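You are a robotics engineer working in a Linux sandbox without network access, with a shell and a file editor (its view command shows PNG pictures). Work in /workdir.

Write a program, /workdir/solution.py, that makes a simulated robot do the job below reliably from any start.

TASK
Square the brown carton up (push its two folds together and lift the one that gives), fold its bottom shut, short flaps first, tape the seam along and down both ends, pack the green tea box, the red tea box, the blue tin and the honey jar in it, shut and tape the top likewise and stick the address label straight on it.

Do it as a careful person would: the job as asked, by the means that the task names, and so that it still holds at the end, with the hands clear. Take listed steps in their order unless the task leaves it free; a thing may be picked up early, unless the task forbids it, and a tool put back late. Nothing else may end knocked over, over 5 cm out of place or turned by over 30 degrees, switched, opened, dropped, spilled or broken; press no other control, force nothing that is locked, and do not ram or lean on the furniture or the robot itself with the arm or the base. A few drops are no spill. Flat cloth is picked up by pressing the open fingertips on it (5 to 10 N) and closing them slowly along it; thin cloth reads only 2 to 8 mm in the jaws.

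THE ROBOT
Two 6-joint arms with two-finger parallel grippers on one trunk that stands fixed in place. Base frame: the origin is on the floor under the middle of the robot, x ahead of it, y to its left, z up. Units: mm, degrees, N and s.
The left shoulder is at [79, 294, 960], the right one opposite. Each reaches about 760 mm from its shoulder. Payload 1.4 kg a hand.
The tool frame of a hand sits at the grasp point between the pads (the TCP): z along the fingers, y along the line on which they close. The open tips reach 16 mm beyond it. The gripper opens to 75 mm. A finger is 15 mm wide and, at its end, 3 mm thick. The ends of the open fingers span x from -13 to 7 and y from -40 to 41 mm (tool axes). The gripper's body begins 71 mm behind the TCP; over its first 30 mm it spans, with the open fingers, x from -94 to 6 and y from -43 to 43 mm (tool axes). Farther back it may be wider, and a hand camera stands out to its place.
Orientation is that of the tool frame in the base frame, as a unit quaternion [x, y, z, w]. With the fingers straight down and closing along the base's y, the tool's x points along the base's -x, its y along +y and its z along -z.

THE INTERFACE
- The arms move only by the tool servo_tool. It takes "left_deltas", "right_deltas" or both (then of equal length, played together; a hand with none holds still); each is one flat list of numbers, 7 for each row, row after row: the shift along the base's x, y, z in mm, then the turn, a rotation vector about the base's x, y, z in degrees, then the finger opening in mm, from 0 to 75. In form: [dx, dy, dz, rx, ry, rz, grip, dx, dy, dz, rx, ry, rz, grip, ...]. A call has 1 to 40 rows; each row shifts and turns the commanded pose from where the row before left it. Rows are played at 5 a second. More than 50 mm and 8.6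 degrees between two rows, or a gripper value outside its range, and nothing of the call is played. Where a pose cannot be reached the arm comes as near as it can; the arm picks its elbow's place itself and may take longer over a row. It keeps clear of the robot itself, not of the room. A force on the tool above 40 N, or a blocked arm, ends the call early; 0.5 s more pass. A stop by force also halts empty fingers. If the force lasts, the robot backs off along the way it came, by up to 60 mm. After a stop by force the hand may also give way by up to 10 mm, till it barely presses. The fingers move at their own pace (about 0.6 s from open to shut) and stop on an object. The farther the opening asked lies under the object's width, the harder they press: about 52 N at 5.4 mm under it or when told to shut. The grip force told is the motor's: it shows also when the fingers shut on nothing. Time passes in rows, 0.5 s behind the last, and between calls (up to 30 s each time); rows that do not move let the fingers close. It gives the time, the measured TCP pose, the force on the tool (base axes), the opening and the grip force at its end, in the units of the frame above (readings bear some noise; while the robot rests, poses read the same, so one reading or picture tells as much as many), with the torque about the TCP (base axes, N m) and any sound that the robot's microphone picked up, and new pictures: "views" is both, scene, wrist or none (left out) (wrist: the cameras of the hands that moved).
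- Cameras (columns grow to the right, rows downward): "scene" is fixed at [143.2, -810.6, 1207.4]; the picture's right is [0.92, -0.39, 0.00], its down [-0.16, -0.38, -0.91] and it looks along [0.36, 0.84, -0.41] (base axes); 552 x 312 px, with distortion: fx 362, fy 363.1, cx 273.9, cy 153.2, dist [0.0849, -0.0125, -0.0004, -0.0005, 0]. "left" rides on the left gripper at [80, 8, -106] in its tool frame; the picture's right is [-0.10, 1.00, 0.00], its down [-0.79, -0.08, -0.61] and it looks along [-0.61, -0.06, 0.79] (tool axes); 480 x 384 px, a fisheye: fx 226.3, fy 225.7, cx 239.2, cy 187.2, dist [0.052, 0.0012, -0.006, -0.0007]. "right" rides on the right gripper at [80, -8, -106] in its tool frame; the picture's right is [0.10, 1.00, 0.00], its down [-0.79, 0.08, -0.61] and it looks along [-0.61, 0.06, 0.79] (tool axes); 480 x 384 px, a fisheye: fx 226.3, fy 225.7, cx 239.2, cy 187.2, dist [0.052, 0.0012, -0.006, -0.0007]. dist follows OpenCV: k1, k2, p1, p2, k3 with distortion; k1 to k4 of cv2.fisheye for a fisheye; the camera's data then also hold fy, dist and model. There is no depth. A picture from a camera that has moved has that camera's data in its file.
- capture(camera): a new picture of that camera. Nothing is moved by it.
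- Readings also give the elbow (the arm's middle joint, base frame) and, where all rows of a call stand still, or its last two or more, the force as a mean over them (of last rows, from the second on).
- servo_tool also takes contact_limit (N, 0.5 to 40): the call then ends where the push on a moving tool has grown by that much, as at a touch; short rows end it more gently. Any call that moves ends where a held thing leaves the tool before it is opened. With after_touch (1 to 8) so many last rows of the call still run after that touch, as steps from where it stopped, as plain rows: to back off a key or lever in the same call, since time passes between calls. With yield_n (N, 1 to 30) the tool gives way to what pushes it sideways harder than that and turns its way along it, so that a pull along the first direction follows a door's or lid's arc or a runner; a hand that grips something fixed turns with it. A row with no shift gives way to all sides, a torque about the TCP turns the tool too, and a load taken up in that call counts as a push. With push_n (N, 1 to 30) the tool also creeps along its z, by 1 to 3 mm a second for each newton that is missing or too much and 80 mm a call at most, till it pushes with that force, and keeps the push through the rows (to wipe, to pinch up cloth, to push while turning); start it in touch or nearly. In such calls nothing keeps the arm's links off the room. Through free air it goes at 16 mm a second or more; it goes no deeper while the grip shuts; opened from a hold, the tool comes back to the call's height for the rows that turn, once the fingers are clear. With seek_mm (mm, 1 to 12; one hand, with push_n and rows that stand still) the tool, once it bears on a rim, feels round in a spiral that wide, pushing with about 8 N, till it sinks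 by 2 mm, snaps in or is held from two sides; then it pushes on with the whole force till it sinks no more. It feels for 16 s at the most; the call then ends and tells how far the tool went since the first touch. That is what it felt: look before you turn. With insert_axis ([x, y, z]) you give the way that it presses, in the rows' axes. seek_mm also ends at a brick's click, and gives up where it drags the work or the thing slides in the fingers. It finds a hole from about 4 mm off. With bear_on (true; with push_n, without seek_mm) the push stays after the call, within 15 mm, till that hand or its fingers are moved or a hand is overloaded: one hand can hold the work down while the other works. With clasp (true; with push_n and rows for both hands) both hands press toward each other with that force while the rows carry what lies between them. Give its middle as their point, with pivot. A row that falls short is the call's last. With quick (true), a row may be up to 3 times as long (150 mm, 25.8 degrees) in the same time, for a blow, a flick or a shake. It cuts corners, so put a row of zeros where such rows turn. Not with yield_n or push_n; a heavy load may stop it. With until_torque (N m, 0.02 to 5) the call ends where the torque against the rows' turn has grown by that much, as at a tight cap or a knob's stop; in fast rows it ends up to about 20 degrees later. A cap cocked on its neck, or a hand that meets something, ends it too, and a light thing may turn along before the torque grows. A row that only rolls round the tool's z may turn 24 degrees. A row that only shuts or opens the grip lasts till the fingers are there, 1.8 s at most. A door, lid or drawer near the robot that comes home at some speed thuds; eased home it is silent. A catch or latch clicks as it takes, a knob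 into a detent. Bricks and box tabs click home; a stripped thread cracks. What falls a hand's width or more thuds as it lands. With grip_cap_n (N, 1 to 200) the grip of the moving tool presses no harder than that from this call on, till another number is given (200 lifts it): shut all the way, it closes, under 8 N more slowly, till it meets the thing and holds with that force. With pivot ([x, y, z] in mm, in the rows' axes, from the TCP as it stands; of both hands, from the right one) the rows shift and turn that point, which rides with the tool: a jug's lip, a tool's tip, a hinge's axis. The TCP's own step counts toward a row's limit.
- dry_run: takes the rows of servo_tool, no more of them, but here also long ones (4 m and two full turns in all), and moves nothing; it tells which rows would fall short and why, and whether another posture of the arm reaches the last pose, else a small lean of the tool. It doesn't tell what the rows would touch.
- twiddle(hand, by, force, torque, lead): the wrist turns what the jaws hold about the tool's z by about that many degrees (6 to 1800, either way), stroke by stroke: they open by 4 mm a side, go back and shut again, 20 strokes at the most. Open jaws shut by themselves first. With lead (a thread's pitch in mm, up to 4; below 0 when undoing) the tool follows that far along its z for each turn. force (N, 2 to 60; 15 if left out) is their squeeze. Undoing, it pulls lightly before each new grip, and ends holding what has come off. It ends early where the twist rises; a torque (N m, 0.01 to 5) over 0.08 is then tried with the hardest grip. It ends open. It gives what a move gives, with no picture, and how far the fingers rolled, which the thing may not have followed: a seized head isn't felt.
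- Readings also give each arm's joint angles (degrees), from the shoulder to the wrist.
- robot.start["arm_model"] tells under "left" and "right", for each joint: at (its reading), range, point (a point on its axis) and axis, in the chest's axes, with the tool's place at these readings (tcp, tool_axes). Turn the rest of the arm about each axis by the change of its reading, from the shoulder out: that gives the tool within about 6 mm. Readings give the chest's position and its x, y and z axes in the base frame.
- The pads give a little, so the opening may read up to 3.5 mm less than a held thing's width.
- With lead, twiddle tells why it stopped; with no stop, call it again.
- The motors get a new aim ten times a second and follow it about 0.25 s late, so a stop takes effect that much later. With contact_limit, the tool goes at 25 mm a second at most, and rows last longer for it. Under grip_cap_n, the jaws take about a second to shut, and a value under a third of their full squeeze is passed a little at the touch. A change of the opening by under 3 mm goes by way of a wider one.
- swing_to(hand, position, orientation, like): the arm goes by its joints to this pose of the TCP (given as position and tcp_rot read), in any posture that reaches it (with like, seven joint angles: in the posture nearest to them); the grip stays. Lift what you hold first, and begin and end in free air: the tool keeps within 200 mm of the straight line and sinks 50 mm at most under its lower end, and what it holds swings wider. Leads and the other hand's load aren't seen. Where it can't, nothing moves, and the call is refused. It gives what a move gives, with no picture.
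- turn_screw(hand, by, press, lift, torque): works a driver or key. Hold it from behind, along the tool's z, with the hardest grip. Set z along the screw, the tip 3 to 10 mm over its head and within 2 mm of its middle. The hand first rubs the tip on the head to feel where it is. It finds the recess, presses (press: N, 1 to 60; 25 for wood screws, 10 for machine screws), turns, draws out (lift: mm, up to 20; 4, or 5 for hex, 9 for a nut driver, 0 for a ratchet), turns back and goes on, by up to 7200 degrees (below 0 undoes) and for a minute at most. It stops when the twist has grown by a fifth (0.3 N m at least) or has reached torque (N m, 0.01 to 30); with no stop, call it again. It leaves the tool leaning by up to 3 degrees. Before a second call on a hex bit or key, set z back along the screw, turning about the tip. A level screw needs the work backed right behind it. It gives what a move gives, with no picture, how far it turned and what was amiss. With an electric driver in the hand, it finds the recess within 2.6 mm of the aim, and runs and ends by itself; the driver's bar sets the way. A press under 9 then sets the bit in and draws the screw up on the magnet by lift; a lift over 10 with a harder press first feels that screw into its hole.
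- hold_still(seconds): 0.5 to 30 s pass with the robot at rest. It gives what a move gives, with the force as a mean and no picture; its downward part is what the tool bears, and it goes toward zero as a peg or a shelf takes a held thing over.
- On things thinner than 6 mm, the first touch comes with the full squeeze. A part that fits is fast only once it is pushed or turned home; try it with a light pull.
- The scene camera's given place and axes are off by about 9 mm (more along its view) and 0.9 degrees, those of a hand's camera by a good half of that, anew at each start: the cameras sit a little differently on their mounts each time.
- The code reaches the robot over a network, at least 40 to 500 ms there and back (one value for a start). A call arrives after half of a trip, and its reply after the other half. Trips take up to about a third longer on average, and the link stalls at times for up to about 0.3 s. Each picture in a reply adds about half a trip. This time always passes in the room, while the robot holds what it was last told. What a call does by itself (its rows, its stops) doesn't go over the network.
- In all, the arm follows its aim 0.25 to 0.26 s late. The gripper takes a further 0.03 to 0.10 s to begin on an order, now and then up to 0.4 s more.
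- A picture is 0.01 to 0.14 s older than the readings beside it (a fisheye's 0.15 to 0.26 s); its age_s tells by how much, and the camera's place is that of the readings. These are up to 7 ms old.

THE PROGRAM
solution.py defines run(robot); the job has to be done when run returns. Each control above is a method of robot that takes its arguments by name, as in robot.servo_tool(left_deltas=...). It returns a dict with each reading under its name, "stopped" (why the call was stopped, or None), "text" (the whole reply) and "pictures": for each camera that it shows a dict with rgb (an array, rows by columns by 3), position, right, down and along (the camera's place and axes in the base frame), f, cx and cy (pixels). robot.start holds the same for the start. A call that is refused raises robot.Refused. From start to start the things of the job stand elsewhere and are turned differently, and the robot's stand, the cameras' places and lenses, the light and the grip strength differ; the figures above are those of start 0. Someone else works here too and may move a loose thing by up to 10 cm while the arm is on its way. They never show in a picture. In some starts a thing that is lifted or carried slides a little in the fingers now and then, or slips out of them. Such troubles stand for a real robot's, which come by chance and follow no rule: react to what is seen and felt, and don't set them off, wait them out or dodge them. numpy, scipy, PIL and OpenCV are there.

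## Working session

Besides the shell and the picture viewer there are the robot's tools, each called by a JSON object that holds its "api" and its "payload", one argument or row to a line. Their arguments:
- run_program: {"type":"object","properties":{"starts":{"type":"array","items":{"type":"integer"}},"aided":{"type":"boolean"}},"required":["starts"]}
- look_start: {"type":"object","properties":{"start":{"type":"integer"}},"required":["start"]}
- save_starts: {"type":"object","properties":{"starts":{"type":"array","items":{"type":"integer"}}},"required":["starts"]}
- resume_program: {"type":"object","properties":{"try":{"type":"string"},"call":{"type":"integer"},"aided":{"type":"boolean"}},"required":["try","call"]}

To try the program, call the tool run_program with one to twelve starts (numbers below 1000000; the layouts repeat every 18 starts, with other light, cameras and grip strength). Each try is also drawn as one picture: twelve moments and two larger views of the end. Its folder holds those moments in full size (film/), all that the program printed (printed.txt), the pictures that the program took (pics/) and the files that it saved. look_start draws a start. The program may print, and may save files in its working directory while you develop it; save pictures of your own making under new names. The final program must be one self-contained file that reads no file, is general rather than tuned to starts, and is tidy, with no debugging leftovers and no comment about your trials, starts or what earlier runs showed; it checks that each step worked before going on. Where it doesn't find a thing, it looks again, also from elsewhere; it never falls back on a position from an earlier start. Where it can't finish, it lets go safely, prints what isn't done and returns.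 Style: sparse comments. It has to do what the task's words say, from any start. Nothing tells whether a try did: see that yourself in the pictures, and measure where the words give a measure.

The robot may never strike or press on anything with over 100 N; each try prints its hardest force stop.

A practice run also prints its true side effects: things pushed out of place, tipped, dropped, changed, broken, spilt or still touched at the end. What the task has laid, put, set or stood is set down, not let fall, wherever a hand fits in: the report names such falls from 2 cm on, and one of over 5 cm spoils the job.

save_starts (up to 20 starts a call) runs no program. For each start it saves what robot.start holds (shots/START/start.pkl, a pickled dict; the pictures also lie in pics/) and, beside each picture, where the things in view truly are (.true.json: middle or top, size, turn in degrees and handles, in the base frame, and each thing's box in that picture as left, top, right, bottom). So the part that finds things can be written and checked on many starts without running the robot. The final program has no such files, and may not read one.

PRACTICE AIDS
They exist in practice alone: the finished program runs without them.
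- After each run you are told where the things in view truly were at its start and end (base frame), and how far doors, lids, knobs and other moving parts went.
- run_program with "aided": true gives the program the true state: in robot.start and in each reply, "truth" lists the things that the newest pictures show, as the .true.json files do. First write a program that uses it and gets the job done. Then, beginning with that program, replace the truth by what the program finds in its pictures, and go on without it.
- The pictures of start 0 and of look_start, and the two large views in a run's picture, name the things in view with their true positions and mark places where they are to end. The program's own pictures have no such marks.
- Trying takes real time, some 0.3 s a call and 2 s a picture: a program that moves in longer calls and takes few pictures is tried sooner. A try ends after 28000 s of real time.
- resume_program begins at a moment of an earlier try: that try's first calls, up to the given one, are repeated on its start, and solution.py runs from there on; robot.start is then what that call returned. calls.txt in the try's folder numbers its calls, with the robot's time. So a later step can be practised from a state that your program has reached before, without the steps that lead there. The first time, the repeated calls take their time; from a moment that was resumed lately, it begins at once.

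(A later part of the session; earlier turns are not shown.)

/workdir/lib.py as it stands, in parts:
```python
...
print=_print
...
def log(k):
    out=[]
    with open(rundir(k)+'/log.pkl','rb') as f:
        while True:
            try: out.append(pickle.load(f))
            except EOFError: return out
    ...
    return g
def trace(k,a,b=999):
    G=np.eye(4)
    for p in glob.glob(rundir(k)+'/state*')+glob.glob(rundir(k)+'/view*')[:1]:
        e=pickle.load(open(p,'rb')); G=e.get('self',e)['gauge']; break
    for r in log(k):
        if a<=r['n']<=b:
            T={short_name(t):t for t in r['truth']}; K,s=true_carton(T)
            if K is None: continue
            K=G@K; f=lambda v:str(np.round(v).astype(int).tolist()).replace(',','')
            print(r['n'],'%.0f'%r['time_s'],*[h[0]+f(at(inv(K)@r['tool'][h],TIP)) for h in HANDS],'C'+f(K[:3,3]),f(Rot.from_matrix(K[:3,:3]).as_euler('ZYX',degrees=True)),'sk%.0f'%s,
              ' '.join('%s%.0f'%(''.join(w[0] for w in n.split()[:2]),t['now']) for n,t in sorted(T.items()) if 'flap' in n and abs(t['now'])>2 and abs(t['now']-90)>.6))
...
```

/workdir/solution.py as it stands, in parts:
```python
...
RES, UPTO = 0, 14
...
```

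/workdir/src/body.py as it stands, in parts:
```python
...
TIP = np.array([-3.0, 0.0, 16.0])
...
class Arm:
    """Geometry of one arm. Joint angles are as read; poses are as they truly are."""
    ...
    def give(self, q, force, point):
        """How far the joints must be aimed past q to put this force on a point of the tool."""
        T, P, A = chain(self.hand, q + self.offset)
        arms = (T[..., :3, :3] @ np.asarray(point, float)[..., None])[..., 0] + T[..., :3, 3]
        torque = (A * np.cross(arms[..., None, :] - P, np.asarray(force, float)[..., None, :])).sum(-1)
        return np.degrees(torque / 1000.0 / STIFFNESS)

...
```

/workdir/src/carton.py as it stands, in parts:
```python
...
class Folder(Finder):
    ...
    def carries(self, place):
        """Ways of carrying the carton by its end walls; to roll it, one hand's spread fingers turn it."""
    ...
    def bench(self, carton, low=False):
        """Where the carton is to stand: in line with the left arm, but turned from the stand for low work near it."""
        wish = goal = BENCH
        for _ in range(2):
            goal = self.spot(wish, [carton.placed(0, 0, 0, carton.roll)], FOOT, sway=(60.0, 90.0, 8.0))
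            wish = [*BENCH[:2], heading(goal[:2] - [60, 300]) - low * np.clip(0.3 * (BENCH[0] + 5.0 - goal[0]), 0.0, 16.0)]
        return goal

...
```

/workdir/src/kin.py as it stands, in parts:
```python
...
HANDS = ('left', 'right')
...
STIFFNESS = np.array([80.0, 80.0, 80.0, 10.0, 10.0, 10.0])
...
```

{"api": "run_program", "payload": {
  "starts": [22,26,27,29,33,21],
  "aided": true
}}

```text
start 22: the program ran to its end; ended at 338 s after 130 calls; force stops 0; side effects: none; picture: runs/061_start22/film.png
truly, at the start (base frame, mm): brown carton middle [288.0, -143.0, 742.0], turned -72.0 degrees; green tea box middle [371.0, 51.0, 760.0], turned 12.0 degrees; brown carton inside top [246.0, -156.0, 818.0], turned -72.0 degrees; red tea box middle [265.0, 202.0, 760.0], turned -172.0 degrees; blue tin middle [397.0, 150.0, 760.0], turned 157.0 degrees; honey jar middle [342.0, 324.0, 760.0], turned -33.0 degrees; address label middle [536.0, 156.0, 815.0], turned -96.0 degrees; brown carton left top flap middle [358.0, -83.0, 748.0], turned to 0.0 degrees (shut 90.0, open 0.0); brown carton left wall middle [277.0, -109.0, 748.0], turned to 2.0 degrees (shut 90.0, open 0.0); brown carton front top flap middle [373.0, -115.0, 742.0], turned to 0.0 degrees (shut 90.0, open 0.0); brown carton left bottom flap middle [197.0, -136.0, 748.0], turned to 0.0 degrees (shut 90.0, open 0.0); brown carton front bottom flap middle [204.0, -170.0, 742.0], turned to 0.0 degrees (shut 90.0, open 0.0); brown carton back top flap middle [420.0, -257.0, 751.0], turned to 0.0 degrees (shut 90.0, open 0.0); brown carton back wall middle [335.0, -285.0, 751.0], turned to 178.0 degrees (shut 90.0, open 0.0); brown carton back bottom flap middle [251.0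, -313.0, 751.0], turned to 0.0 degrees (shut 90.0, open 0.0); carton leaflet middle [620.0, -157.0, 873.0], turned -98.0 degrees
truly, at the end (base frame, mm): brown carton middle [359.0, -158.0, 742.0], turned -94.0 degrees; green tea box middle [371.0, 51.0, 760.0], turned 12.0 degrees; brown carton inside top [315.0, -154.0, 819.0], turned -94.0 degrees; red tea box middle [265.0, 202.0, 760.0], turned -172.0 degrees; blue tin middle [397.0, 150.0, 760.0], turned 157.0 degrees; honey jar middle [342.0, 324.0, 760.0], turned -33.0 degrees; address label middle [536.0, 156.0, 815.0], turned -96.0 degrees; red tape gun middle [353.0, -523.0, 769.0], turned 13.0 degrees; brown carton back wall middle [348.0, -307.0, 751.0], turned to 178.0 degrees (shut 90.0, open 0.0); brown carton back top flap middle [436.0, -314.0, 751.0], turned to 0.0 degrees (shut 90.0, open 0.0); brown carton back bottom flap middle [259.0, -300.0, 751.0], turned to 0.0 degrees (shut 90.0, open 0.0); brown carton front top flap middle [448.0, -165.0, 742.0], turned to 0.0 degrees (shut 90.0, open 0.0); brown carton front bottom flap middle [271.0, -151.0, 742.0], turned to -0.1 degrees (shut 90.0, open 0.0); brown carton left wall middle [362.0, -123.0, 748.0], turned to 2.0 degrees (shut 90.0, open 0.0); brown carton left top flap middle [447.0, -129.0, 748.0], turned to 0.0 degrees (shut 90.0, open 0.0); brown carton left bottom flap middle [278.0, -116.0, 748.0], turned to 0.0 degrees (shut 90.0, open 0.0)
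truly, parts that move: brown carton left top flap turns from 90 (shut) to 0 (open) degrees: 0 at the start, 0 to 0 on the way, 0 at the end; brown carton left wall turns from 90 (shut) to 0 (open) degrees: 2 at the start, 2 to 2 on the way, 2 at the end; brown carton front top flap turns from 90 (shut) to 0 (open) degrees: 0 at the start, 0 to 0 on the way, 0 at the end; brown carton left bottom flap turns from 90 (shut) to 0 (open) degrees: 0 at the start, 0 to 0 on the way, 0 at the end; brown carton front bottom flap turns from 90 (shut) to 0 (open) degrees: 0 at the start, -0.1 to 0 on the way, -0.1 at the end; brown carton back top flap turns from 90 (shut) to 0 (open) degrees: 0 at the start, 0 to 0 on the way, 0 at the end; brown carton back wall turns from 90 (shut) to 0 (open) degrees: 178 at the start, 178 to 178 on the way, 178 at the end; brown carton back bottom flap turns from 90 (shut) to 0 (open) degrees: 0 at the start, 0 to 0 on the way, 0 at the end

start 26: the program ran to its end; ended at 1140 s after 406 calls; force stops 0; side effects: none; picture: runs/061_start26/film.png
truly, at the start (base frame, mm): brown carton middle [441.0, -113.0, 742.0], turned -85.0 degrees; green tea box middle [540.0, 236.0, 760.0], turned -21.0 degrees; brown carton inside top [396.0, -117.0, 818.0], turned -85.0 degrees; red tea box middle [454.0, 88.0, 760.0], turned -79.0 degrees; blue tin middle [591.0, 52.0, 760.0], turned 122.0 degrees; honey jar middle [435.0, 220.0, 760.0], turned -70.0 degrees; address label middle [727.0, 74.0, 815.0], turned -114.0 degrees; brown carton left bottom flap middle [353.0, -86.0, 748.0], turned to 0.0 degrees (shut 90.0, open 0.0); brown carton front bottom flap middle [352.0, -121.0, 742.0], turned to 0.0 degrees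 (shut 90.0, open 0.0); brown carton left wall middle [437.0, -78.0, 748.0], turned to 2.0 degrees (shut 90.0, open 0.0); brown carton back bottom flap middle [366.0, -271.0, 751.0], turned to 0.0 degrees (shut 90.0, open 0.0); brown carton left top flap middle [522.0, -71.0, 748.0], turned to 0.0 degrees (shut 90.0, open 0.0); brown carton right bottom flap middle [373.0, -305.0, 744.0], turned to -0.0 degrees (shut 90.0, open 0.0); brown carton back wall middle [454.0, -263.0, 751.0], turned to 178.0 degrees (shut 90.0, open 0.0); brown carton front top flap middle [529.0, -105.0, 742.0], turned to 0.0 degrees (shut 90.0, open 0.0); brown carton right wall middle [457.0, -298.0, 744.0], turned to 2.0 degrees (shut 90.0, open 0.0)
truly, at the end (base frame, mm): brown carton middle [388.0, -222.0, 866.0], turned -50.0 degrees; green tea box middle [540.0, 236.0, 760.0], turned -21.0 degrees; brown carton inside top [446.0, -172.0, 911.0], turned -50.0 degrees; red tea box middle [454.0, 88.0, 760.0], turned -79.0 degrees; blue tin middle [591.0, 52.0, 760.0], turned 123.0 degrees; honey jar middle [435.0, 220.0, 760.0], turned -70.0 degrees; address label middle [727.0, 74.0, 815.0], turned -114.0 degrees; brown carton front bottom flap middle [411.0, -202.0, 940.0], turned to 53.0 degrees (shut 90.0, open 0.0); brown carton right bottom flap middle [494.0, -228.0, 915.0], turned to 87.1 degrees (shut 90.0, open 0.0); brown carton right wall middle [519.0, -258.0, 866.0], turned to 89.9 degrees (shut 90.0, open 0.0); brown carton front top flap middle [388.0, -221.0, 778.0], turned to 0.6 degrees (shut 90.0, open 0.0); brown carton back bottom flap middle [482.0, -142.0, 941.0], turned to 52.0 degrees (shut 90.0, open 0.0); brown carton left bottom flap middle [399.0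, -116.0, 911.0], turned to 93.4 degrees (shut 90.0, open 0.0); brown carton right top flap middle [518.0, -257.0, 782.0], turned to 0.5 degrees (shut 90.0, open 0.0); brown carton left wall middle [374.0, -86.0, 866.0], turned to 89.9 degrees (shut 90.0, open 0.0); brown carton back wall middle [505.0, -123.0, 866.0], turned to 90.1 degrees (shut 90.0, open 0.0)
truly, parts that move: brown carton left bottom flap turns from 90 (shut) to 0 (open) degrees: 0 at the start, 0 to 154.6 on the way, 93.4 at the end; brown carton front bottom flap turns from 90 (shut) to 0 (open) degrees: 0 at the start, -13.4 to 90.3 on the way, 53 at the end; brown carton left wall turns from 90 (shut) to 0 (open) degrees: 2 at the start, 2 to 135 on the way, 89.9 at the end; brown carton back bottom flap turns from 90 (shut) to 0 (open) degrees: 0 at the start, -12.9 to 90.3 on the way, 52 at the end; brown carton left top flap turns from 90 (shut) to 0 (open) degrees: 0 at the start, 0 to 0.6 on the way, 0.5 at the end; brown carton right bottom flap turns from 90 (shut) to 0 (open) degrees: -0 at the start, -0.1 to 101 on the way, 87.1 at the end; brown carton back wall turns from 90 (shut) to 0 (open) degrees: 178 at the start, 45 to 178 on the way, 90.1 at the end; brown carton front top flap turns from 90 (shut) to 0 (open) degrees: 0 at the start, 0 to 1.3 on the way, 0.6 at the end

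start 27: the program ran to its end; ended at 1020 s after 395 calls; force stops 0; side effects: none; picture: runs/061_start27/film.png
truly, at the start (base frame, mm): brown carton middle [372.0, -291.0, 742.0], turned -84.0 degrees; green tea box middle [369.0, 155.0, 760.0], turned 95.0 degrees; brown carton inside top [328.0, -296.0, 818.0], turned -84.0 degrees; red tea box middle [249.0, 121.0, 760.0], turned 86.0 degrees; blue tin middle [282.0, 29.0, 760.0], turned 179.0 degrees; honey jar middle [264.0, -61.0, 760.0], turned -51.0 degrees; address label middle [409.0, -50.0, 815.0], turned -112.0 degrees; brown carton left wall middle [368.0, -256.0, 748.0], turned to 2.0 degrees (shut 90.0, open 0.0); brown carton left bottom flap middle [284.0, -266.0, 748.0], turned to 0.0 degrees (shut 90.0, open 0.0); brown carton left top flap middle [453.0, -247.0, 748.0], turned to 0.0 degrees (shut 90.0, open 0.0); brown carton front bottom flap middle [284.0, -301.0, 742.0], turned to 0.0 degrees (shut 90.0, open 0.0); brown carton front top flap middle [460.0, -281.0, 742.0], turned to 0.0 degrees (shut 90.0, open 0.0); label feeder middle [433.0, -60.0, 777.0], turned -112.0 degrees; brown carton back wall middle [389.0, -440.0, 751.0], turned to 178.0 degrees (shut 90.0, open 0.0); brown carton back bottom flap middle [301.0, -450.0, 751.0], turned to 0.0 degrees (shut 90.0, open 0.0); brown carton back top flap middle [477.0, -430.0, 751.0], turned to 0.0 degrees (shut 90.0, open 0.0)
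truly, at the end (base frame, mm): brown carton middle [304.0, -272.0, 866.0], turned -63.0 degrees; green tea box middle [369.0, 155.0, 760.0], turned 95.0 degrees; brown carton inside top [373.0, -237.0, 911.0], turned -63.0 degrees; red tea box middle [249.0, 121.0, 760.0], turned 86.0 degrees; blue tin middle [282.0, 29.0, 760.0], turned 179.0 degrees; honey jar middle [264.0, -61.0, 760.0], turned -51.0 degrees; address label middle [409.0, -50.0, 815.0], turned -112.0 degrees; brown carton right bottom flap middle [408.0, -304.0, 914.0], turned to 88.3 degrees (shut 90.0, open 0.0); brown carton front bottom flap middle [332.0, -258.0, 940.0], turned to 53.2 degrees (shut 90.0, open 0.0); brown carton right wall middle [424.0, -339.0, 866.0], turned to 88.4 degrees (shut 90.0, open 0.0); brown carton back bottom flap middle [416.0, -220.0, 940.0], turned to 52.5 degrees (shut 90.0, open 0.0); brown carton left bottom flap middle [340.0, -174.0, 911.0], turned to 92.9 degrees (shut 90.0, open 0.0); brown carton right top flap middle [424.0, -338.0, 782.0], turned to 1.5 degrees (shut 90.0, open 0.0); brown carton back wall middle [443.0, -206.0, 866.0], turned to 91.6 degrees (shut 90.0, open 0.0); brown carton front top flap middle [305.0, -272.0, 778.0], turned to 0.9 degrees (shut 90.0, open 0.0); brown carton left wall middle [323.0, -139.0, 866.0], turned to 88.4 degrees (shut 90.0, open 0.0)
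truly, parts that move: brown carton left wall turns from 90 (shut) to 0 (open) degrees: 2 at the start, 2 to 135.1 on the way, 88.4 at the end; brown carton left bottom flap turns from 90 (shut) to 0 (open) degrees: 0 at the start, 0 to 153.9 on the way, 92.9 at the end; brown carton left top flap turns from 90 (shut) to 0 (open) degrees: 0 at the start, 0 to 2.4 on the way, 1.2 at the end; brown carton front bottom flap turns from 90 (shut) to 0 (open) degrees: 0 at the start, -2.6 to 90.3 on the way, 53.2 at the end; brown carton front top flap turns from 90 (shut) to 0 (open) degrees: 0 at the start, -0.5 to 2.1 on the way, 0.9 at the end; brown carton back wall turns from 90 (shut) to 0 (open) degrees: 178 at the start, 45 to 178 on the way, 91.6 at the end; brown carton back bottom flap turns from 90 (shut) to 0 (open) degrees: 0 at the start, -1.1 to 90.3 on the way, 52.5 at the end; brown carton back top flap turns from 90 (shut) to 0 (open) degrees: 0 at the start, 0 to 0.5 on the way, 0.4 at the end

start 29: the program ran to its end; ended at 457 s after 138 calls; force stops 0; side effects: none; picture: runs/061_start29/film.png
truly, at the start (base frame, mm): brown carton middle [523.0, -248.0, 742.0], turned -86.0 degrees; green tea box middle [635.0, 121.0, 760.0], turned -61.0 degrees; brown carton inside top [479.0, -252.0, 818.0], turned -86.0 degrees; red tea box middle [513.0, 134.0, 760.0], turned 55.0 degrees; blue tin middle [452.0, -45.0, 760.0], turned -126.0 degrees; honey jar middle [406.0, 113.0, 760.0], turned -31.0 degrees; address label middle [583.0, -39.0, 815.0], turned -76.0 degrees; brown carton left bottom flap middle [436.0, -220.0, 748.0], turned to 0.0 degrees (shut 90.0, open 0.0); brown carton front bottom flap middle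 [435.0, -255.0, 742.0], turned to 0.0 degrees (shut 90.0, open 0.0); brown carton left wall middle [520.0, -213.0, 748.0], turned to 2.0 degrees (shut 90.0, open 0.0); brown carton back bottom flap middle [446.0, -405.0, 751.0], turned to 0.0 degrees (shut 90.0, open 0.0); brown carton right bottom flap middle [453.0, -439.0, 744.0], turned to -0.0 degrees (shut 90.0, open 0.0); brown carton left top flap middle [605.0, -207.0, 748.0], turned to 0.0 degrees (shut 90.0, open 0.0); brown carton back wall middle [535.0, -398.0, 751.0], turned to 178.0 degrees (shut 90.0, open 0.0); label feeder middle [609.0, -33.0, 777.0], turned -76.0 degrees
truly, at the end (base frame, mm): brown carton middle [536.0, -263.0, 742.0], turned -97.0 degrees; green tea box middle [635.0, 121.0, 760.0], turned -61.0 degrees; red tea box middle [513.0, 134.0, 760.0], turned 55.0 degrees; blue tin middle [452.0, -45.0, 760.0], turned -126.0 degrees; honey jar middle [406.0, 113.0, 760.0], turned -31.0 degrees; address label middle [583.0, -39.0, 815.0], turned -76.0 degrees; brown carton right bottom flap middle [440.0, -359.0, 818.0], turned to 1.5 degrees (shut 90.0, open 0.0); brown carton back bottom flap middle [449.0, -245.0, 896.0], turned to -1.0 degrees (shut 90.0, open 0.0); brown carton right wall middle [524.0, -370.0, 819.0], turned to 92.8 degrees (shut 90.0, open 0.0); brown carton back wall middle [537.0, -255.0, 895.0], turned to 87.2 degrees (shut 90.0, open 0.0); brown carton right top flap middle [608.0, -380.0, 818.0], turned to -0.0 degrees (shut 90.0, open 0.0); brown carton back top flap middle [626.0, -265.0, 895.0], turned to 0.0 degrees (shut 90.0, open 0.0); brown carton front bottom flap middle [448.0, -252.0, 742.0], turned to 0.0 degrees (shut 90.0, open 0.0);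 brown carton left bottom flap middle [465.0, -139.0, 819.0], turned to 1.2 degrees (shut 90.0, open 0.0); brown carton left wall middle [550.0, -148.0, 819.0], turned to 92.8 degrees (shut 90.0, open 0.0); brown carton front top flap middle [625.0, -273.0, 742.0], turned to 0.2 degrees (shut 90.0, open 0.0)
truly, parts that move: brown carton left bottom flap turns from 90 (shut) to 0 (open) degrees: 0 at the start, 0 to 1.6 on the way, 1.2 at the end; brown carton front bottom flap turns from 90 (shut) to 0 (open) degrees: 0 at the start, -1.9 to 1.6 on the way, 0 at the end; brown carton left wall turns from 90 (shut) to 0 (open) degrees: 2 at the start, 2 to 135 on the way, 92.8 at the end; brown carton back bottom flap turns from 90 (shut) to 0 (open) degrees: 0 at the start, -1.1 to 0 on the way, -1 at the end; brown carton right bottom flap turns from 90 (shut) to 0 (open) degrees: -0 at the start, -0 to 4.6 on the way, 1.5 at the end; brown carton left top flap turns from 90 (shut) to 0 (open) degrees: 0 at the start, 0 to 0 on the way, 0 at the end; brown carton back wall turns from 90 (shut) to 0 (open) degrees: 178 at the start, 45 to 178 on the way, 87.2 at the end; brown carton right wall turns from 90 (shut) to 0 (open) degrees: 2 at the start, 2 to 135 on the way, 92.8 at the end

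start 33: the program ran to its end; ended at 987 s after 369 calls; force stops 0; side effects: none; picture: runs/061_start33/film.png
truly, at the start (base frame, mm): green tea box middle [336.0, 21.0, 760.0], turned 25.0 degrees; brown carton inside top [453.0, -203.0, 818.0], turned -114.0 degrees; red tea box middle [351.0, 187.0, 760.0], turned -129.0 degrees; blue tin middle [473.0, 202.0, 760.0], turned 53.0 degrees; honey jar middle [436.0, 17.0, 760.0], turned -40.0 degrees; address label middle [617.0, 64.0, 815.0], turned -119.0 degrees; brown carton front bottom flap middle [412.0, -186.0, 742.0], turned to 0.0 degrees (shut 90.0, open 0.0); brown carton left bottom flap middle [430.0, -155.0, 748.0], turned to 0.0 degrees (shut 90.0, open 0.0); brown carton back bottom flap middle [352.0, -323.0, 751.0], turned to 0.0 degrees (shut 90.0, open 0.0); brown carton left wall middle [508.0, -189.0, 748.0], turned to 2.0 degrees (shut 90.0, open 0.0); brown carton right bottom flap middle [342.0, -357.0, 744.0], turned to -0.0 degrees (shut 90.0, open 0.0); brown carton back wall middle [434.0, -359.0, 751.0], turned to 178.0 degrees (shut 90.0, open 0.0); brown carton right wall middle [419.0, -391.0, 744.0], turned to 2.0 degrees (shut 90.0, open 0.0); brown carton left top flap middle [586.0, -223.0, 748.0], turned to 0.0 degrees (shut 90.0, open 0.0); brown carton front top flap middle [575.0, -257.0, 742.0], turned to 0.0 degrees (shut 90.0, open 0.0); brown carton back top flap middle [515.0, -394.0, 751.0], turned to 0.0 degrees (shut 90.0, open 0.0)
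truly, at the end (base frame, mm): brown carton middle [324.0, -207.0, 901.0], turned -55.0 degrees; green tea box middle [336.0, 21.0, 760.0], turned 25.0 degrees; red tea box middle [351.0, 187.0, 760.0], turned -129.0 degrees; blue tin middle [473.0, 202.0, 760.0], turned 53.0 degrees; honey jar middle [436.0, 17.0, 760.0], turned -40.0 degrees; address label middle [617.0, 64.0, 815.0], turned -119.0 degrees; brown carton right top flap middle [326.0, -347.0, 819.0], turned to 0.3 degrees (shut 90.0, open 0.0); brown carton front top flap middle [252.0, -259.0, 895.0], turned to -0.0 degrees (shut 90.0, open 0.0); brown carton right wall middle [395.0, -298.0, 825.0], turned to 87.4 degrees (shut 90.0, open 0.0); brown carton right bottom flap middle [444.0, -235.0, 829.0], turned to 37.0 degrees (shut 90.0, open 0.0); brown carton front bottom flap middle [396.0, -156.0, 913.0], turned to -8.4 degrees (shut 90.0, open 0.0); brown carton back top flap middle [264.0, -258.0, 743.0], turned to 1.6 degrees (shut 90.0, open 0.0); brown carton back wall middle [336.0, -207.0, 748.0], turned to 92.6 degrees (shut 90.0, open 0.0); brown carton left top flap middle [197.0, -165.0, 819.0], turned to 0.9 degrees (shut 90.0, open 0.0); brown carton left bottom flap middle [324.0, -121.0, 829.0], turned to 92.3 degrees (shut 90.0, open 0.0); brown carton left wall middle [265.0, -116.0, 824.0], turned to 87.4 degrees (shut 90.0, open 0.0)
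truly, parts that move: brown carton front bottom flap turns from 90 (shut) to 0 (open) degrees: 0 at the start, -31.7 to 0.4 on the way, -8.4 at the end; brown carton left bottom flap turns from 90 (shut) to 0 (open) degrees: 0 at the start, 0 to 155.1 on the way, 92.3 at the end; brown carton back bottom flap turns from 90 (shut) to 0 (open) degrees: 0 at the start, -30.9 to 0 on the way, -11 at the end; brown carton left wall turns from 90 (shut) to 0 (open) degrees: 2 at the start, 2 to 135 on the way, 87.4 at the end; brown carton right bottom flap turns from 90 (shut) to 0 (open) degrees: -0 at the start, -0 to 72.6 on the way, 37 at the end; brown carton back wall turns from 90 (shut) to 0 (open) degrees: 178 at the start, 45 to 178 on the way, 92.6 at the end; brown carton right wall turns from 90 (shut) to 0 (open) degrees: 2 at the start, 2 to 135 on the way, 87.4 at the end; brown carton left top flap turns from 90 (shut) to 0 (open) degrees: 0 at the start, -0.2 to 1.4 on the way, 0.9 at the end

start 21: the program ran to its end; ended at 752 s after 243 calls; force stops 0; side effects: none; picture: runs/061_start21/film.png
truly, at the start (base frame, mm): brown carton middle [424.0, -136.0, 742.0], turned -66.0 degrees; green tea box middle [375.0, 121.0, 760.0], turned -60.0 degrees; brown carton inside top [383.0, -154.0, 818.0], turned -66.0 degrees; red tea box middle [573.0, 281.0, 760.0], turned -131.0 degrees; blue tin middle [477.0, 160.0, 760.0], turned 101.0 degrees; honey jar middle [478.0, 323.0, 760.0], turned 65.0 degrees; address label middle [615.0, 108.0, 815.0], turned -81.0 degrees; brown carton left bottom flap middle [332.0, -139.0, 748.0], turned to 0.0 degrees (shut 90.0, open 0.0); brown carton front bottom flap middle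 [343.0, -173.0, 742.0], turned to 0.0 degrees (shut 90.0, open 0.0); brown carton left wall middle [409.0, -104.0, 748.0], turned to 2.0 degrees (shut 90.0, open 0.0); brown carton left top flap middle [487.0, -69.0, 748.0], turned to 0.0 degrees (shut 90.0, open 0.0); brown carton front top flap middle [505.0, -99.0, 742.0], turned to 0.0 degrees (shut 90.0, open 0.0); brown carton back bottom flap middle [405.0, -309.0, 751.0], turned to 0.0 degrees (shut 90.0, open 0.0); brown carton back wall middle [485.0, -273.0, 751.0], turned to 178.0 degrees (shut 90.0, open 0.0); brown carton right bottom flap middle [423.0, -340.0, 744.0], turned to -0.0 degrees (shut 90.0, open 0.0); brown carton back top flap middle [566.0, -236.0, 751.0], turned to 0.0 degrees (shut 90.0, open 0.0)
truly, at the end (base frame, mm): brown carton middle [438.0, -195.0, 866.0], turned 14.0 degrees; green tea box middle [375.0, 121.0, 760.0], turned -60.0 degrees; red tea box middle [573.0, 281.0, 760.0], turned -131.0 degrees; blue tin middle [477.0, 160.0, 760.0], turned 101.0 degrees; honey jar middle [478.0, 323.0, 760.0], turned 65.0 degrees; address label middle [615.0, 108.0, 815.0], turned -81.0 degrees; brown carton front bottom flap middle [438.0, -196.0, 955.0], turned to -1.4 degrees (shut 90.0, open 0.0); brown carton left bottom flap middle [342.0, -146.0, 951.0], turned to -0.8 degrees (shut 90.0, open 0.0); brown carton left wall middle [342.0, -146.0, 866.0], turned to 65.4 degrees (shut 90.0, open 0.0); red tape gun middle [520.0, -466.0, 769.0], turned 23.0 degrees; brown carton front top flap middle [438.0, -196.0, 778.0], turned to -0.8 degrees (shut 90.0, open 0.0); brown carton left top flap middle [342.0, -146.0, 782.0], turned to 0.0 degrees (shut 90.0, open 0.0); brown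 carton right bottom flap middle [559.0, -93.0, 951.0], turned to 1.3 degrees (shut 90.0, open 0.0); brown carton back bottom flap middle [464.0, -43.0, 955.0], turned to -1.3 degrees (shut 90.0, open 0.0); brown carton right wall middle [560.0, -93.0, 866.0], turned to 65.4 degrees (shut 90.0, open 0.0); brown carton back wall middle [464.0, -44.0, 866.0], turned to 114.6 degrees (shut 90.0, open 0.0)
truly, parts that move: brown carton left bottom flap turns from 90 (shut) to 0 (open) degrees: 0 at the start, -1 to 7 on the way, -0.8 at the end; brown carton front bottom flap turns from 90 (shut) to 0 (open) degrees: 0 at the start, -3.5 to 4.2 on the way, -1.4 at the end; brown carton left wall turns from 90 (shut) to 0 (open) degrees: 2 at the start, 2 to 135 on the way, 65.4 at the end; brown carton left top flap turns from 90 (shut) to 0 (open) degrees: 0 at the start, 0 to 0 on the way, 0 at the end; brown carton front top flap turns from 90 (shut) to 0 (open) degrees: 0 at the start, -2.5 to 1 on the way, -0.8 at the end; brown carton back bottom flap turns from 90 (shut) to 0 (open) degrees: 0 at the start, -8.7 to 2.5 on the way, -1.3 at the end; brown carton back wall turns from 90 (shut) to 0 (open) degrees: 178 at the start, 45 to 178 on the way, 114.6 at the end; brown carton right bottom flap turns from 90 (shut) to 0 (open) degrees: -0 at the start, -1.5 to 12.1 on the way, 1.3 at the end
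```

```bash
cd /workdir && W=170 H=7 ./sum
```

```text
08:53:42
061_start21 #103 t346 == s3
#168 TROUBLE a short flap does not fold shut:1347 fold_ends:1277
#182 ['left hand  (row 8: the arm would meet the other arm; short by 4.0 mm and 1.0 degrees)', 'the left forearm leant on something, up to 8 N']
#183 ['the left forearm leant on something, up to 5 N']
#183 TROUBLE a move was cut short shut:1345 align:1253 deed:1113 approach:1885 approach:647 travel:929 travel:790 move:704 play:721
#185 ['left hand  (row 2: the arm would meet the other arm; short by 7.0 mm and 0.0 degrees)']
#236 ['right hand  (row 30: the arm would meet the other arm; short by 12.0 mm and 2.0 degrees)', 'the right upper arm leant on something, up to 9 N']
#237 ['the right upper arm leant on something, up to 5 N']
061_start22 #38 t118 == s1
#58 ["left hand  (row 12: the arm would meet the robot's body; short by 9.0 mm and 3.0 degrees)"]
#59 TROUBLE a move was cut short square:1223 erect:1194 pin:1167 approach:1885 approach:647 travel:929 travel:790 move:704 play:721
#90 ["left hand  (row 1: the arm would meet the robot's body; short by 12.0 mm and 1.0 degrees)"]
#91 TROUBLE a move was cut short square:1223 erect:1194 pin:1167 approach:1885 approach:648 settle:745 move:704 play:721
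#93 ["left hand  (row 4: the arm would meet the robot's body; short by 7.0 mm and 0.0 degrees)"]
#123 ["left hand  (row 1: the arm would meet the robot's body; short by 11.0 mm and 1.0 degrees)"]
#124 TROUBLE a move was cut short square:1223 erect:1194 pin:1167 approach:1885 approach:648 settle:745 move:704 play:721
061_start26 #335 t958 == s4
#187 ['stopped in row 3 (left hand): the arm was blocked; the commanded pose is now the measured one']
#189 TROUBLE a move was cut short shut:1347 fold_ends:1273 move:704 play:721
#247 TROUBLE the carton is not where it should be shut:1345 align:1253 deed:1118 inspect:1076 review:994
#361 ['stopped in row 2 (right hand): the held thing left the tool; the commanded pose is now the measured one']
#362 TROUBLE a move was cut short seal:1541 tape:1508 approach:1885 approach:648 settle:745 move:704 play:721
#379 ['left hand  (row 13: joint 4 at its end (1 is at the shoulder); short by 21.0 mm and 3.0 degrees)']
#380 TROUBLE a move was cut short reinspect:1373 inspect:1076 review:989 look:936 travel:929 travel:790 move:704 play:721
061_start27 #261 t757 == s4
#59 ["left hand  (row 1: the arm would meet the robot's body; short by 8.0 mm and 0.0 degrees)"]
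#60 TROUBLE a move was cut short square:1223 erect:1194 pin:1167 approach:1885 approach:648 settle:745 move:704 play:721
#62 ["left hand  (row 2: the arm would meet the robot's body; short by 14.0 mm and 1.0 degrees)"]
#84 MOVED tape gun [-11 -28 0]
#149 TROUBLE the carton did not roll over upend:1719 roll:1246
#281 ['stopped in row 3 (left hand): the arm was blocked (hand on something outside); the commanded pose is now the measured one']
#282 TROUBLE a move was cut short seal:1541 tape:1493 clamp:1473 jaws:734 move:704 play:721
061_start29 #103 t321 == s2
#104 ['stopped in row 25 (left hand): the arm was blocked (hand on something outside); the commanded pose is now the measured one']
#105 TROUBLE a move was cut short upend:1719 roll:1244 deed:1113 approach:1885 approach:647 travel:929 travel:790 move:704 play:721
#117 ['stopped in row 23 (left hand): the arm was blocked (hand on something outside); the commanded pose is now the measured one']
#118 TROUBLE a move was cut short upend:1719 roll:1244 deed:1113 approach:1885 approach:647 travel:929 travel:790 move:704 play:721
#131 ['stopped in row 2 (left hand): the arm was blocked (hand on something outside); the commanded pose is now the measured one']
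#132 TROUBLE a move was cut short upend:1719 roll:1244 deed:1113 approach:1885 approach:647 travel:929 travel:790 move:704 play:721
EXC Failed('a move was cut short') run:1900 attempt:1758 upend:1719 roll:1244 deed:1113 approach:1885 approach:647 travel:929 travel:790 move:704 play:721
061_start33 #103 t340 == s3
#158 TROUBLE a short flap does not fold shut:1347 fold_ends:1277
#239 ['stopped in row 1 (left hand): the arm was blocked (hand on something outside); the commanded pose is now the measured one']
#241 TROUBLE a move was cut short shut:1347 fold_ends:1273 move:704 play:721
#363 TROUBLE a long flap does not fold shut:1362 twist:1341
EXC Failed('a long flap does not fold') run:1900 attempt:1758 shut:1362 twist:1341
```

```bash
cd /workdir && for s in 21 26 27 33; do echo "-- $s"; grep -E " (pin|ends|== s[23]|deep|twist|tucked)" runs/061_start$s/out.txt | head -7 | cut -c1-130; done; cat > t.py <<'EOF'
from lib import *
trace((61,21),158,168)
EOF
python3 t.py
```

```text
-- 21
#68 t214 pin 8.2 3.9 0.1 dC[1 -0 -1][0 -1 -0] lw2
#91 t298 == s2 [84 -0 -0 0 -0] dC[-1 -1 -1][0 0 0] lw83
#103 t346 == s3 [71 -1 1 2 0] dC[1 -1 -1][0 0 0] lw70
#168 t507 ends [0.6 8 ] l[-51 47 46] r[111 -6 104] dC[5 -33 -2][-1 -0 43] bb-4 lw36 rb7
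-- 26
#67 t203 pin 9.0 7.7 5.5 dC[5 -0 -4][0 -0 -0] lw2
#73 t212 pin 9.0 12.3 6.6 dC[6 -0 -6][0 -0 -0] lw2
#79 t222 pin 9.0 16.8 -0.8 dC[8 -0 -11][0 -2 -0] lw2
#102 t298 == s2 [93 1 -1 2 -0] dC[0 -1 -1][0 0 -0] lw93
#121 t365 == s3 [76 -2 3 4 0] dC[7 -1 -1][-0 0 0] lw70
#276 t792 ends [3.2 4 ] l[-57 -12 41] r[55 3 48] dC[0 3 -3][0 -0 -0] lb106 lw87 rb90
#291 t821 deep 3.1 r[-79 -7 -2] dC[1 3 -3][0 0 1] lb154 lw87 rb48
-- 27
why pin l 48.6 1:lee=-3.0 1:room38=-1.0
#60 TROUBLE a move was cut short square:1223 erect:1194 pin:1167 approach:1885 approach:648 settle:745 move:704 play:721
#101 t290 pin 8.9 7.8 6.4 dC[1 -0 -2][0 0 -0] lw2
#107 t300 pin 8.9 8.1 0.0 dC[-1 -0 -6][0 -0 -0] lw2
#129 t382 == s2 [92 2 -2 -1 -0] dC[0 0 -1][0 -0 -0] lw93
#174 t522 == s3 [91 2 -2 1 -1] dC[-1 1 -2][-0 -0 0] lw91
#206 t593 ends [3 3.8] l[-54 -1 38] r[57 1 45] dC[-5 -1 -2][-0 0 0] lb108 lw88 rb92
-- 33
#66 t212 pin 6.4 8.1 0.0 dC[0 0 -3][0 -1 -0] lw2
#87 t289 == s2 [93 3 -0 -2 -0] dC[-1 0 0][-0 0 -0] lw93
#103 t340 == s3 [92 2 -2 -0 -1] dC[1 0 -2][-0 0 -0] lw92
#158 t481 ends [8 8] l[-52 25 82] r[89 21 78] dC[5 -31 -1][0 0 25] bb-31 fb-32 lb46 lw54 rb45
#303 t821 deep 0.0 r[-113 5 46] dC[11 -7 26][-2 -19 -2] bb-15 bt7 fb-15 ft-3 lb79 lw86 rb37
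#327 t875 deep 3.5 r[-78 -2 -5] dC[-0 -3 -1][0 0 -1] bb-15 fb-15 lb154 lw87 rb37
#334 t904 tucked [87.1 37 -17 100.4 -15.8] dC[-2 -1 -1][-0 0 0] bb-15 fb-15 lb100 lw87 rb37
158 494 l[-118 3 106] r[126 -8 110] C[450 -146 866] [-32 0 0] sk67 
159 495 l[-118 3 106] r[127 -9 110] C[450 -146 866] [-32 0 0] sk67 
160 497 l[-93 37 107] r[114 -5 110] C[436 -161 866] [-19 0 0] sk62 lb4 rb8
161 498 l[-81 45 105] r[113 -5 110] C[432 -167 866] [-12 0 0] sk55 bb-2 lb6 rb8
162 500 l[-72 41 102] r[112 -4 110] C[432 -167 866] [-7 0 0] sk48 bb-4 fb-3 lb7 rb9
163 501 l[-64 41 95] r[109 -2 108] C[431 -170 866] [-1 0 0] sk41 bb-6 fb-4 lb7 rb10
164 502 l[-57 46 74] r[108 0 107] C[432 -172 866] [3 0 0] sk37 bb-8 lb4 rb11
165 504 l[-51 46 61] r[107 2 107] C[432 -170 866] [4 0 0] sk36 bb-9 rb12
166 505 l[-49 43 51] r[108 1 106] C[433 -173 866] [6 0 0] sk35 bb-9 rb12
167 506 l[-52 47 45] r[111 -6 104] C[438 -180 866] [10 0 -1] sk36 bb-4 rb7
168 507 l[-51 47 46] r[111 -6 104] C[438 -180 866] [10 0 -1] sk36 bb-4 rb7
```

```bash
cd /workdir && cat > t.py <<'EOF'
from lib import *
trace((61,21),84,87);trace((61,21),97,100);print()
trace((61,26),110,115);print();trace((61,33),110,114);trace((61,33),147,150)
EOF
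python3 t.py
```

```text
84 261 l[-498 226 -94] r[10 54 105] C[436 -59 799] [-71 0 93] sk135 fb3
85 278 l[-498 230 -88] r[8 52 105] C[438 -58 798] [-71 0 92] sk135 
86 286 l[-580 213 -93] r[77 80 103] C[451 -140 818] [-72 0 90] sk83 
87 287 l[-580 213 -93] r[90 105 111] C[451 -140 818] [-72 0 90] sk83 
97 324 l[-114 4 1] r[111 0 2] C[450 -143 818] [-70 0 90] sk83 
98 329 l[-112 7 0] r[95 -48 0] C[440 -157 870] [-39 2 1] sk68 
99 331 l[-140 12 1] r[127 -55 1] C[439 -158 866] [-39 0 0] sk70 
100 337 l[-140 12 1] r[-13 -123 221] C[439 -158 866] [-39 0 0] sk70 

110 332 l[-125 3 2] r[125 1 2] C[483 -118 819] [-93 0 90] sk93 
111 334 l[-114 1 3] r[116 -1 3] C[483 -117 819] [-93 0 90] sk90 
112 339 l[-122 2 12] r[68 -77 2] C[511 -146 866] [-30 0 0] sk70 
113 342 l[-156 4 0] r[106 -91 2] C[511 -146 866] [-30 0 0] sk70 
114 348 l[-156 4 0] r[-45 -142 221] C[511 -146 866] [-30 0 0] sk70 
115 350 l[-156 4 0] r[-47 -143 218] C[511 -146 866] [-30 0 0] sk70 

110 361 l[-128 0 28] r[136 2 25] C[499 -212 866] [-121 0 0] sk92 
111 362 l[-128 0 28] r[125 1 25] C[499 -212 866] [-121 0 0] sk92 
112 364 l[-113 -1 26] r[116 -1 25] C[500 -210 866] [-121 0 0] sk91 
113 371 l[-115 4 36] r[85 -64 30] C[436 -154 866] [-33 0 0] sk63 
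114 374 l[-140 17 26] r[118 -74 26] C[437 -153 866] [-34 0 0] sk66 
147 467 l[-122 6 108] r[124 -1 110] C[416 -169 866] [-50 0 0] sk73 
148 468 l[-122 6 108] r[124 -3 109] C[416 -169 866] [-50 0 0] sk73 
149 469 l[-122 6 108] r[123 -2 109] C[416 -169 866] [-50 0 0] sk73 
150 471 l[-95 36 108] r[113 0 109] C[399 -175 866] [-38 0 0] sk68 lb7 rb9
```

```bash
cd /workdir && cat > t.py <<'EOF'
from lib import *
for st,ns in ((33,(111,112,113)),(21,(97,98)),(26,(111,112))):
    for r in log((61,st)):
        if r['n'] in ns:
            s=''
            for h in HANDS:
                q=np.delete(r[h+'_joint angles'],2); a=Arm(h); G=np.array([a.give(q,e,TIP) for e in np.eye(3)]); w=STIFFNESS/np.array([.2,.5,.35,.035,.035,.045])
                f=np.linalg.lstsq((G*w).T,(r['sent'][h]-q)*w,rcond=None)[0]
                s+=' %s q%s z%s F%s'%(h[0],q.round().astype(int),(10*r['tool'][h][:3,2]).round().astype(int),f)
            print(st,r['n'],' '.join(s.split()))
EOF
python3 t.py
```

```text
33 111 l q[ 26 58 66 3 28 -89] z[ -1 -10 -3] F[-0.7 0.9 0.5] r q[-30 17 146 -39 35 54] z[ 8 5 -3] F[0.7 0. 0.4]
33 112 l q[ 27 58 68 0 28 -88] z[ -1 -10 -3] F[-2.9 -1.9 0.1] r q[-28 18 146 -42 36 56] z[ 8 5 -3] F[ 2.3 3.4 -0.4]
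33 113 l q[ 64 25 140 -65 110 -44] z[ 7 -7 -2] F[ 2.1 -2.1 -0. ] r q[-16 39 88 50 28 -16] z[ 3 9 -4] F[ 0.8 1.1 -0.5]
21 97 l q[ 43 29 133 -40 79 -39] z[ 5 -7 -5] F[ 1.6 -3.4 0.7] r q[-14 51 84 51 25 -54] z[ 2 9 -4] F[-1.6 4.1 -0.1]
21 98 l q[ 33 35 125 -43 42 46] z[ 1 -10 -3] F[ 1.9 -1.9 0.7] r q[-15 43 88 53 22 -60] z[ 2 9 -4] F[-1.1 1.7 0.6]
26 111 l q[ 22 42 112 -24 38 -64] z[ 1 -9 -4] F[-0.1 -4.5 -0. ] r q[-14 40 126 -30 26 23] z[ 5 8 -3] F[-0.6 4. -0.5]
26 112 l q[ 33 40 124 -58 54 52] z[ 3 -9 -2] F[ 0.3 -0.8 0.1] r q[-14 55 72 51 19 -22] z[ 3 9 -3] F[ 0.3 -0.1 0.3]
```

```bash
cd /workdir && cat > exp/p3.py <<'EOF'

class G(Dev, Job):
    def play(self, rows, options):
        if len(rows[0]) == 2 and len(rows) > 12:
            for k in range(0, len(rows), 3): super().play(rows[k:k + 3], dict(options, views='both' if k in (12, 18, 24) else 'none'))
        else: super().play(rows, options)

@guarded
def run(robot):
    g = G(robot, RES)
    next(g.carries([*g.bench(g.carton), 0.0]))[1]()
EOF
./mk 61 3 exp/p3.py
```

```text
08:54:58
```

{"api": "resume_program", "payload": {
  "try": "061_start33",
  "call": 103,
  "aided": true
}}

```text
start 33: the program ran to its end; ended at 408 s after 29 calls; force stops 0; side effects: none; picture: runs/062_start33/film.png
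truly, at the start (base frame, mm): green tea box middle [336.0, 21.0, 760.0], turned 25.0 degrees; brown carton inside top [453.0, -203.0, 818.0], turned -114.0 degrees; red tea box middle [351.0, 187.0, 760.0], turned -129.0 degrees; blue tin middle [473.0, 202.0, 760.0], turned 53.0 degrees; honey jar middle [436.0, 17.0, 760.0], turned -40.0 degrees; address label middle [617.0, 64.0, 815.0], turned -119.0 degrees; brown carton front bottom flap middle [412.0, -186.0, 742.0], turned to 0.0 degrees (shut 90.0, open 0.0); brown carton left bottom flap middle [430.0, -155.0, 748.0], turned to 0.0 degrees (shut 90.0, open 0.0); brown carton back bottom flap middle [352.0, -323.0, 751.0], turned to 0.0 degrees (shut 90.0, open 0.0); brown carton left wall middle [508.0, -189.0, 748.0], turned to 2.0 degrees (shut 90.0, open 0.0); brown carton right bottom flap middle [342.0, -357.0, 744.0], turned to -0.0 degrees (shut 90.0, open 0.0); brown carton back wall middle [434.0, -359.0, 751.0], turned to 178.0 degrees (shut 90.0, open 0.0); brown carton right wall middle [419.0, -391.0, 744.0], turned to 2.0 degrees (shut 90.0, open 0.0); brown carton left top flap middle [586.0, -223.0, 748.0], turned to 0.0 degrees (shut 90.0, open 0.0); brown carton front top flap middle [575.0, -257.0, 742.0], turned to 0.0 degrees (shut 90.0, open 0.0); brown carton back top flap middle [515.0, -394.0, 751.0], turned to 0.0 degrees (shut 90.0, open 0.0)
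truly, at the end (base frame, mm): brown carton middle [371.0, -195.0, 866.0], turned -37.0 degrees; green tea box middle [336.0, 21.0, 760.0], turned 25.0 degrees; red tea box middle [351.0, 187.0, 760.0], turned -129.0 degrees; blue tin middle [473.0, 202.0, 760.0], turned 53.0 degrees; honey jar middle [436.0, 17.0, 760.0], turned -40.0 degrees; address label middle [617.0, 64.0, 815.0], turned -119.0 degrees; brown carton front bottom flap middle [371.0, -195.0, 955.0], turned to 0.1 degrees (shut 90.0, open 0.0); brown carton left bottom flap middle [347.0, -88.0, 951.0], turned to 0.4 degrees (shut 90.0, open 0.0); brown carton left wall middle [347.0, -88.0, 866.0], turned to 67.7 degrees (shut 90.0, open 0.0); brown carton right bottom flap middle [525.0, -221.0, 951.0], turned to 1.4 degrees (shut 90.0, open 0.0); brown carton back bottom flap middle [502.0, -114.0, 955.0], turned to -0.6 degrees (shut 90.0, open 0.0); brown carton front top flap middle [371.0, -195.0, 778.0], turned to 1.1 degrees (shut 90.0, open 0.0); brown carton right wall middle [525.0, -222.0, 866.0], turned to 67.7 degrees (shut 90.0, open 0.0); brown carton left top flap middle [347.0, -88.0, 782.0], turned to 1.4 degrees (shut 90.0, open 0.0); brown carton back wall middle [501.0, -115.0, 866.0], turned to 112.3 degrees (shut 90.0, open 0.0); brown carton right top flap middle [525.0, -222.0, 782.0], turned to -0.0 degrees (shut 90.0, open 0.0)
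truly, parts that move: brown carton front bottom flap turns from 90 (shut) to 0 (open) degrees: 0 at the start, -2.3 to 0.4 on the way, 0.1 at the end; brown carton left bottom flap turns from 90 (shut) to 0 (open) degrees: 0 at the start, 0 to 0.5 on the way, 0.4 at the end; brown carton back bottom flap turns from 90 (shut) to 0 (open) degrees: 0 at the start, -0.7 to 0 on the way, -0.6 at the end; brown carton left wall turns from 90 (shut) to 0 (open) degrees: 2 at the start, 2 to 135 on the way, 67.7 at the end; brown carton right bottom flap turns from 90 (shut) to 0 (open) degrees: -0 at the start, -0 to 4.8 on the way, 1.4 at the end; brown carton back wall turns from 90 (shut) to 0 (open) degrees: 178 at the start, 45 to 178 on the way, 112.3 at the end; brown carton right wall turns from 90 (shut) to 0 (open) degrees: 2 at the start, 2 to 135 on the way, 67.7 at the end; brown carton left top flap turns from 90 (shut) to 0 (open) degrees: 0 at the start, 0 to 1.4 on the way, 1.4 at the end
```

```bash
cd /workdir && cat >> lib.py <<'EOF'
def push(r,h):
    q=np.delete(r[h+'_joint angles'],2); a=Arm(h); G=np.array([a.give(q,e,TIP) for e in np.eye(3)]); w=STIFFNESS/np.array([.2,.5,.35,.035,.035,.045])
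    return np.linalg.lstsq((G*w).T,(r['aim'][h]-q)*w,rcond=None)[0]
EOF
sed -i "s/h\[0\]+f(at(inv(K)@r\['tool'\]\[h\],TIP)) for h in HANDS\]/h[0]+f(at(inv(K)@r['tool'][h],TIP))+F*f(10*push(r,h)@K[:3,:3]) for h in hands]/; s/def trace(k,a,b=999):/def trace(k,a,b=999,F=0,hands=HANDS):/" lib.py; cat runs/062*/out.txt; python3 -c "
from lib import *
trace(62,111,125,1)"
```

```text
111 363 l[-127 -1 26][1 0 -2] r[125 0 25][-7 7 7] C[499 -212 866] [-121 0 0] sk92 
112 365 l[-112 -2 27][34 -4 -2] r[116 -1 26][-44 8 2] C[499 -211 866] [-121 0 0] sk91 
113 366 l[-113 -1 27][35 -2 2] r[116 -2 27][-44 8 1] C[497 -210 871] [-119 -1 -2] sk85 
114 368 l[-114 -1 26][36 -6 5] r[115 -2 26][-39 3 8] C[493 -208 869] [-114 0 -2] sk84 
115 369 l[-114 -2 27][39 0 4] r[116 -1 26][-39 4 6] C[485 -204 870] [-108 -1 -2] sk84 
116 370 l[-114 -1 26][45 9 5] r[116 -2 26][-44 14 9] C[474 -199 871] [-101 0 -3] sk83 
117 371 l[-114 -2 26][39 -2 5] r[116 -1 27][-45 7 3] C[466 -196 870] [-94 0 -3] sk83 
118 373 l[-115 -1 26][35 -1 6] r[117 -1 27][-37 11 9] C[454 -189 873] [-87 0 -3] sk83 
119 374 l[-115 -1 26][40 -3 3] r[117 -1 27][-46 12 -1] C[445 -187 871] [-78 0 -3] sk82 
120 376 l[-115 0 26][29 -5 12] r[117 -2 27][-36 14 1] C[432 -179 874] [-70 1 -3] sk82 
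121 377 l[-116 0 25][47 -2 5] r[117 -1 28][-43 5 0] C[424 -176 872] [-62 -1 -3] sk81 
122 378 l[-116 0 25][42 0 6] r[118 -2 27][-37 8 1] C[410 -170 873] [-53 0 -3] sk81 
123 380 l[-115 4 25][11 -5 6] r[95 -56 27][-3 29 -9] C[432 -156 870] [-37 2 1] sk65 
124 382 l[-139 13 28][17 -2 -5] r[125 -64 28][6 7 -3] C[432 -155 866] [-37 0 0] sk68 
125 390 l[-139 13 27][19 -2 -5] r[-19 -129 221][11 13 -22] C[432 -155 866] [-37 0 0] sk68 cat: 'runs/062*/out.txt': No such file or directory
```

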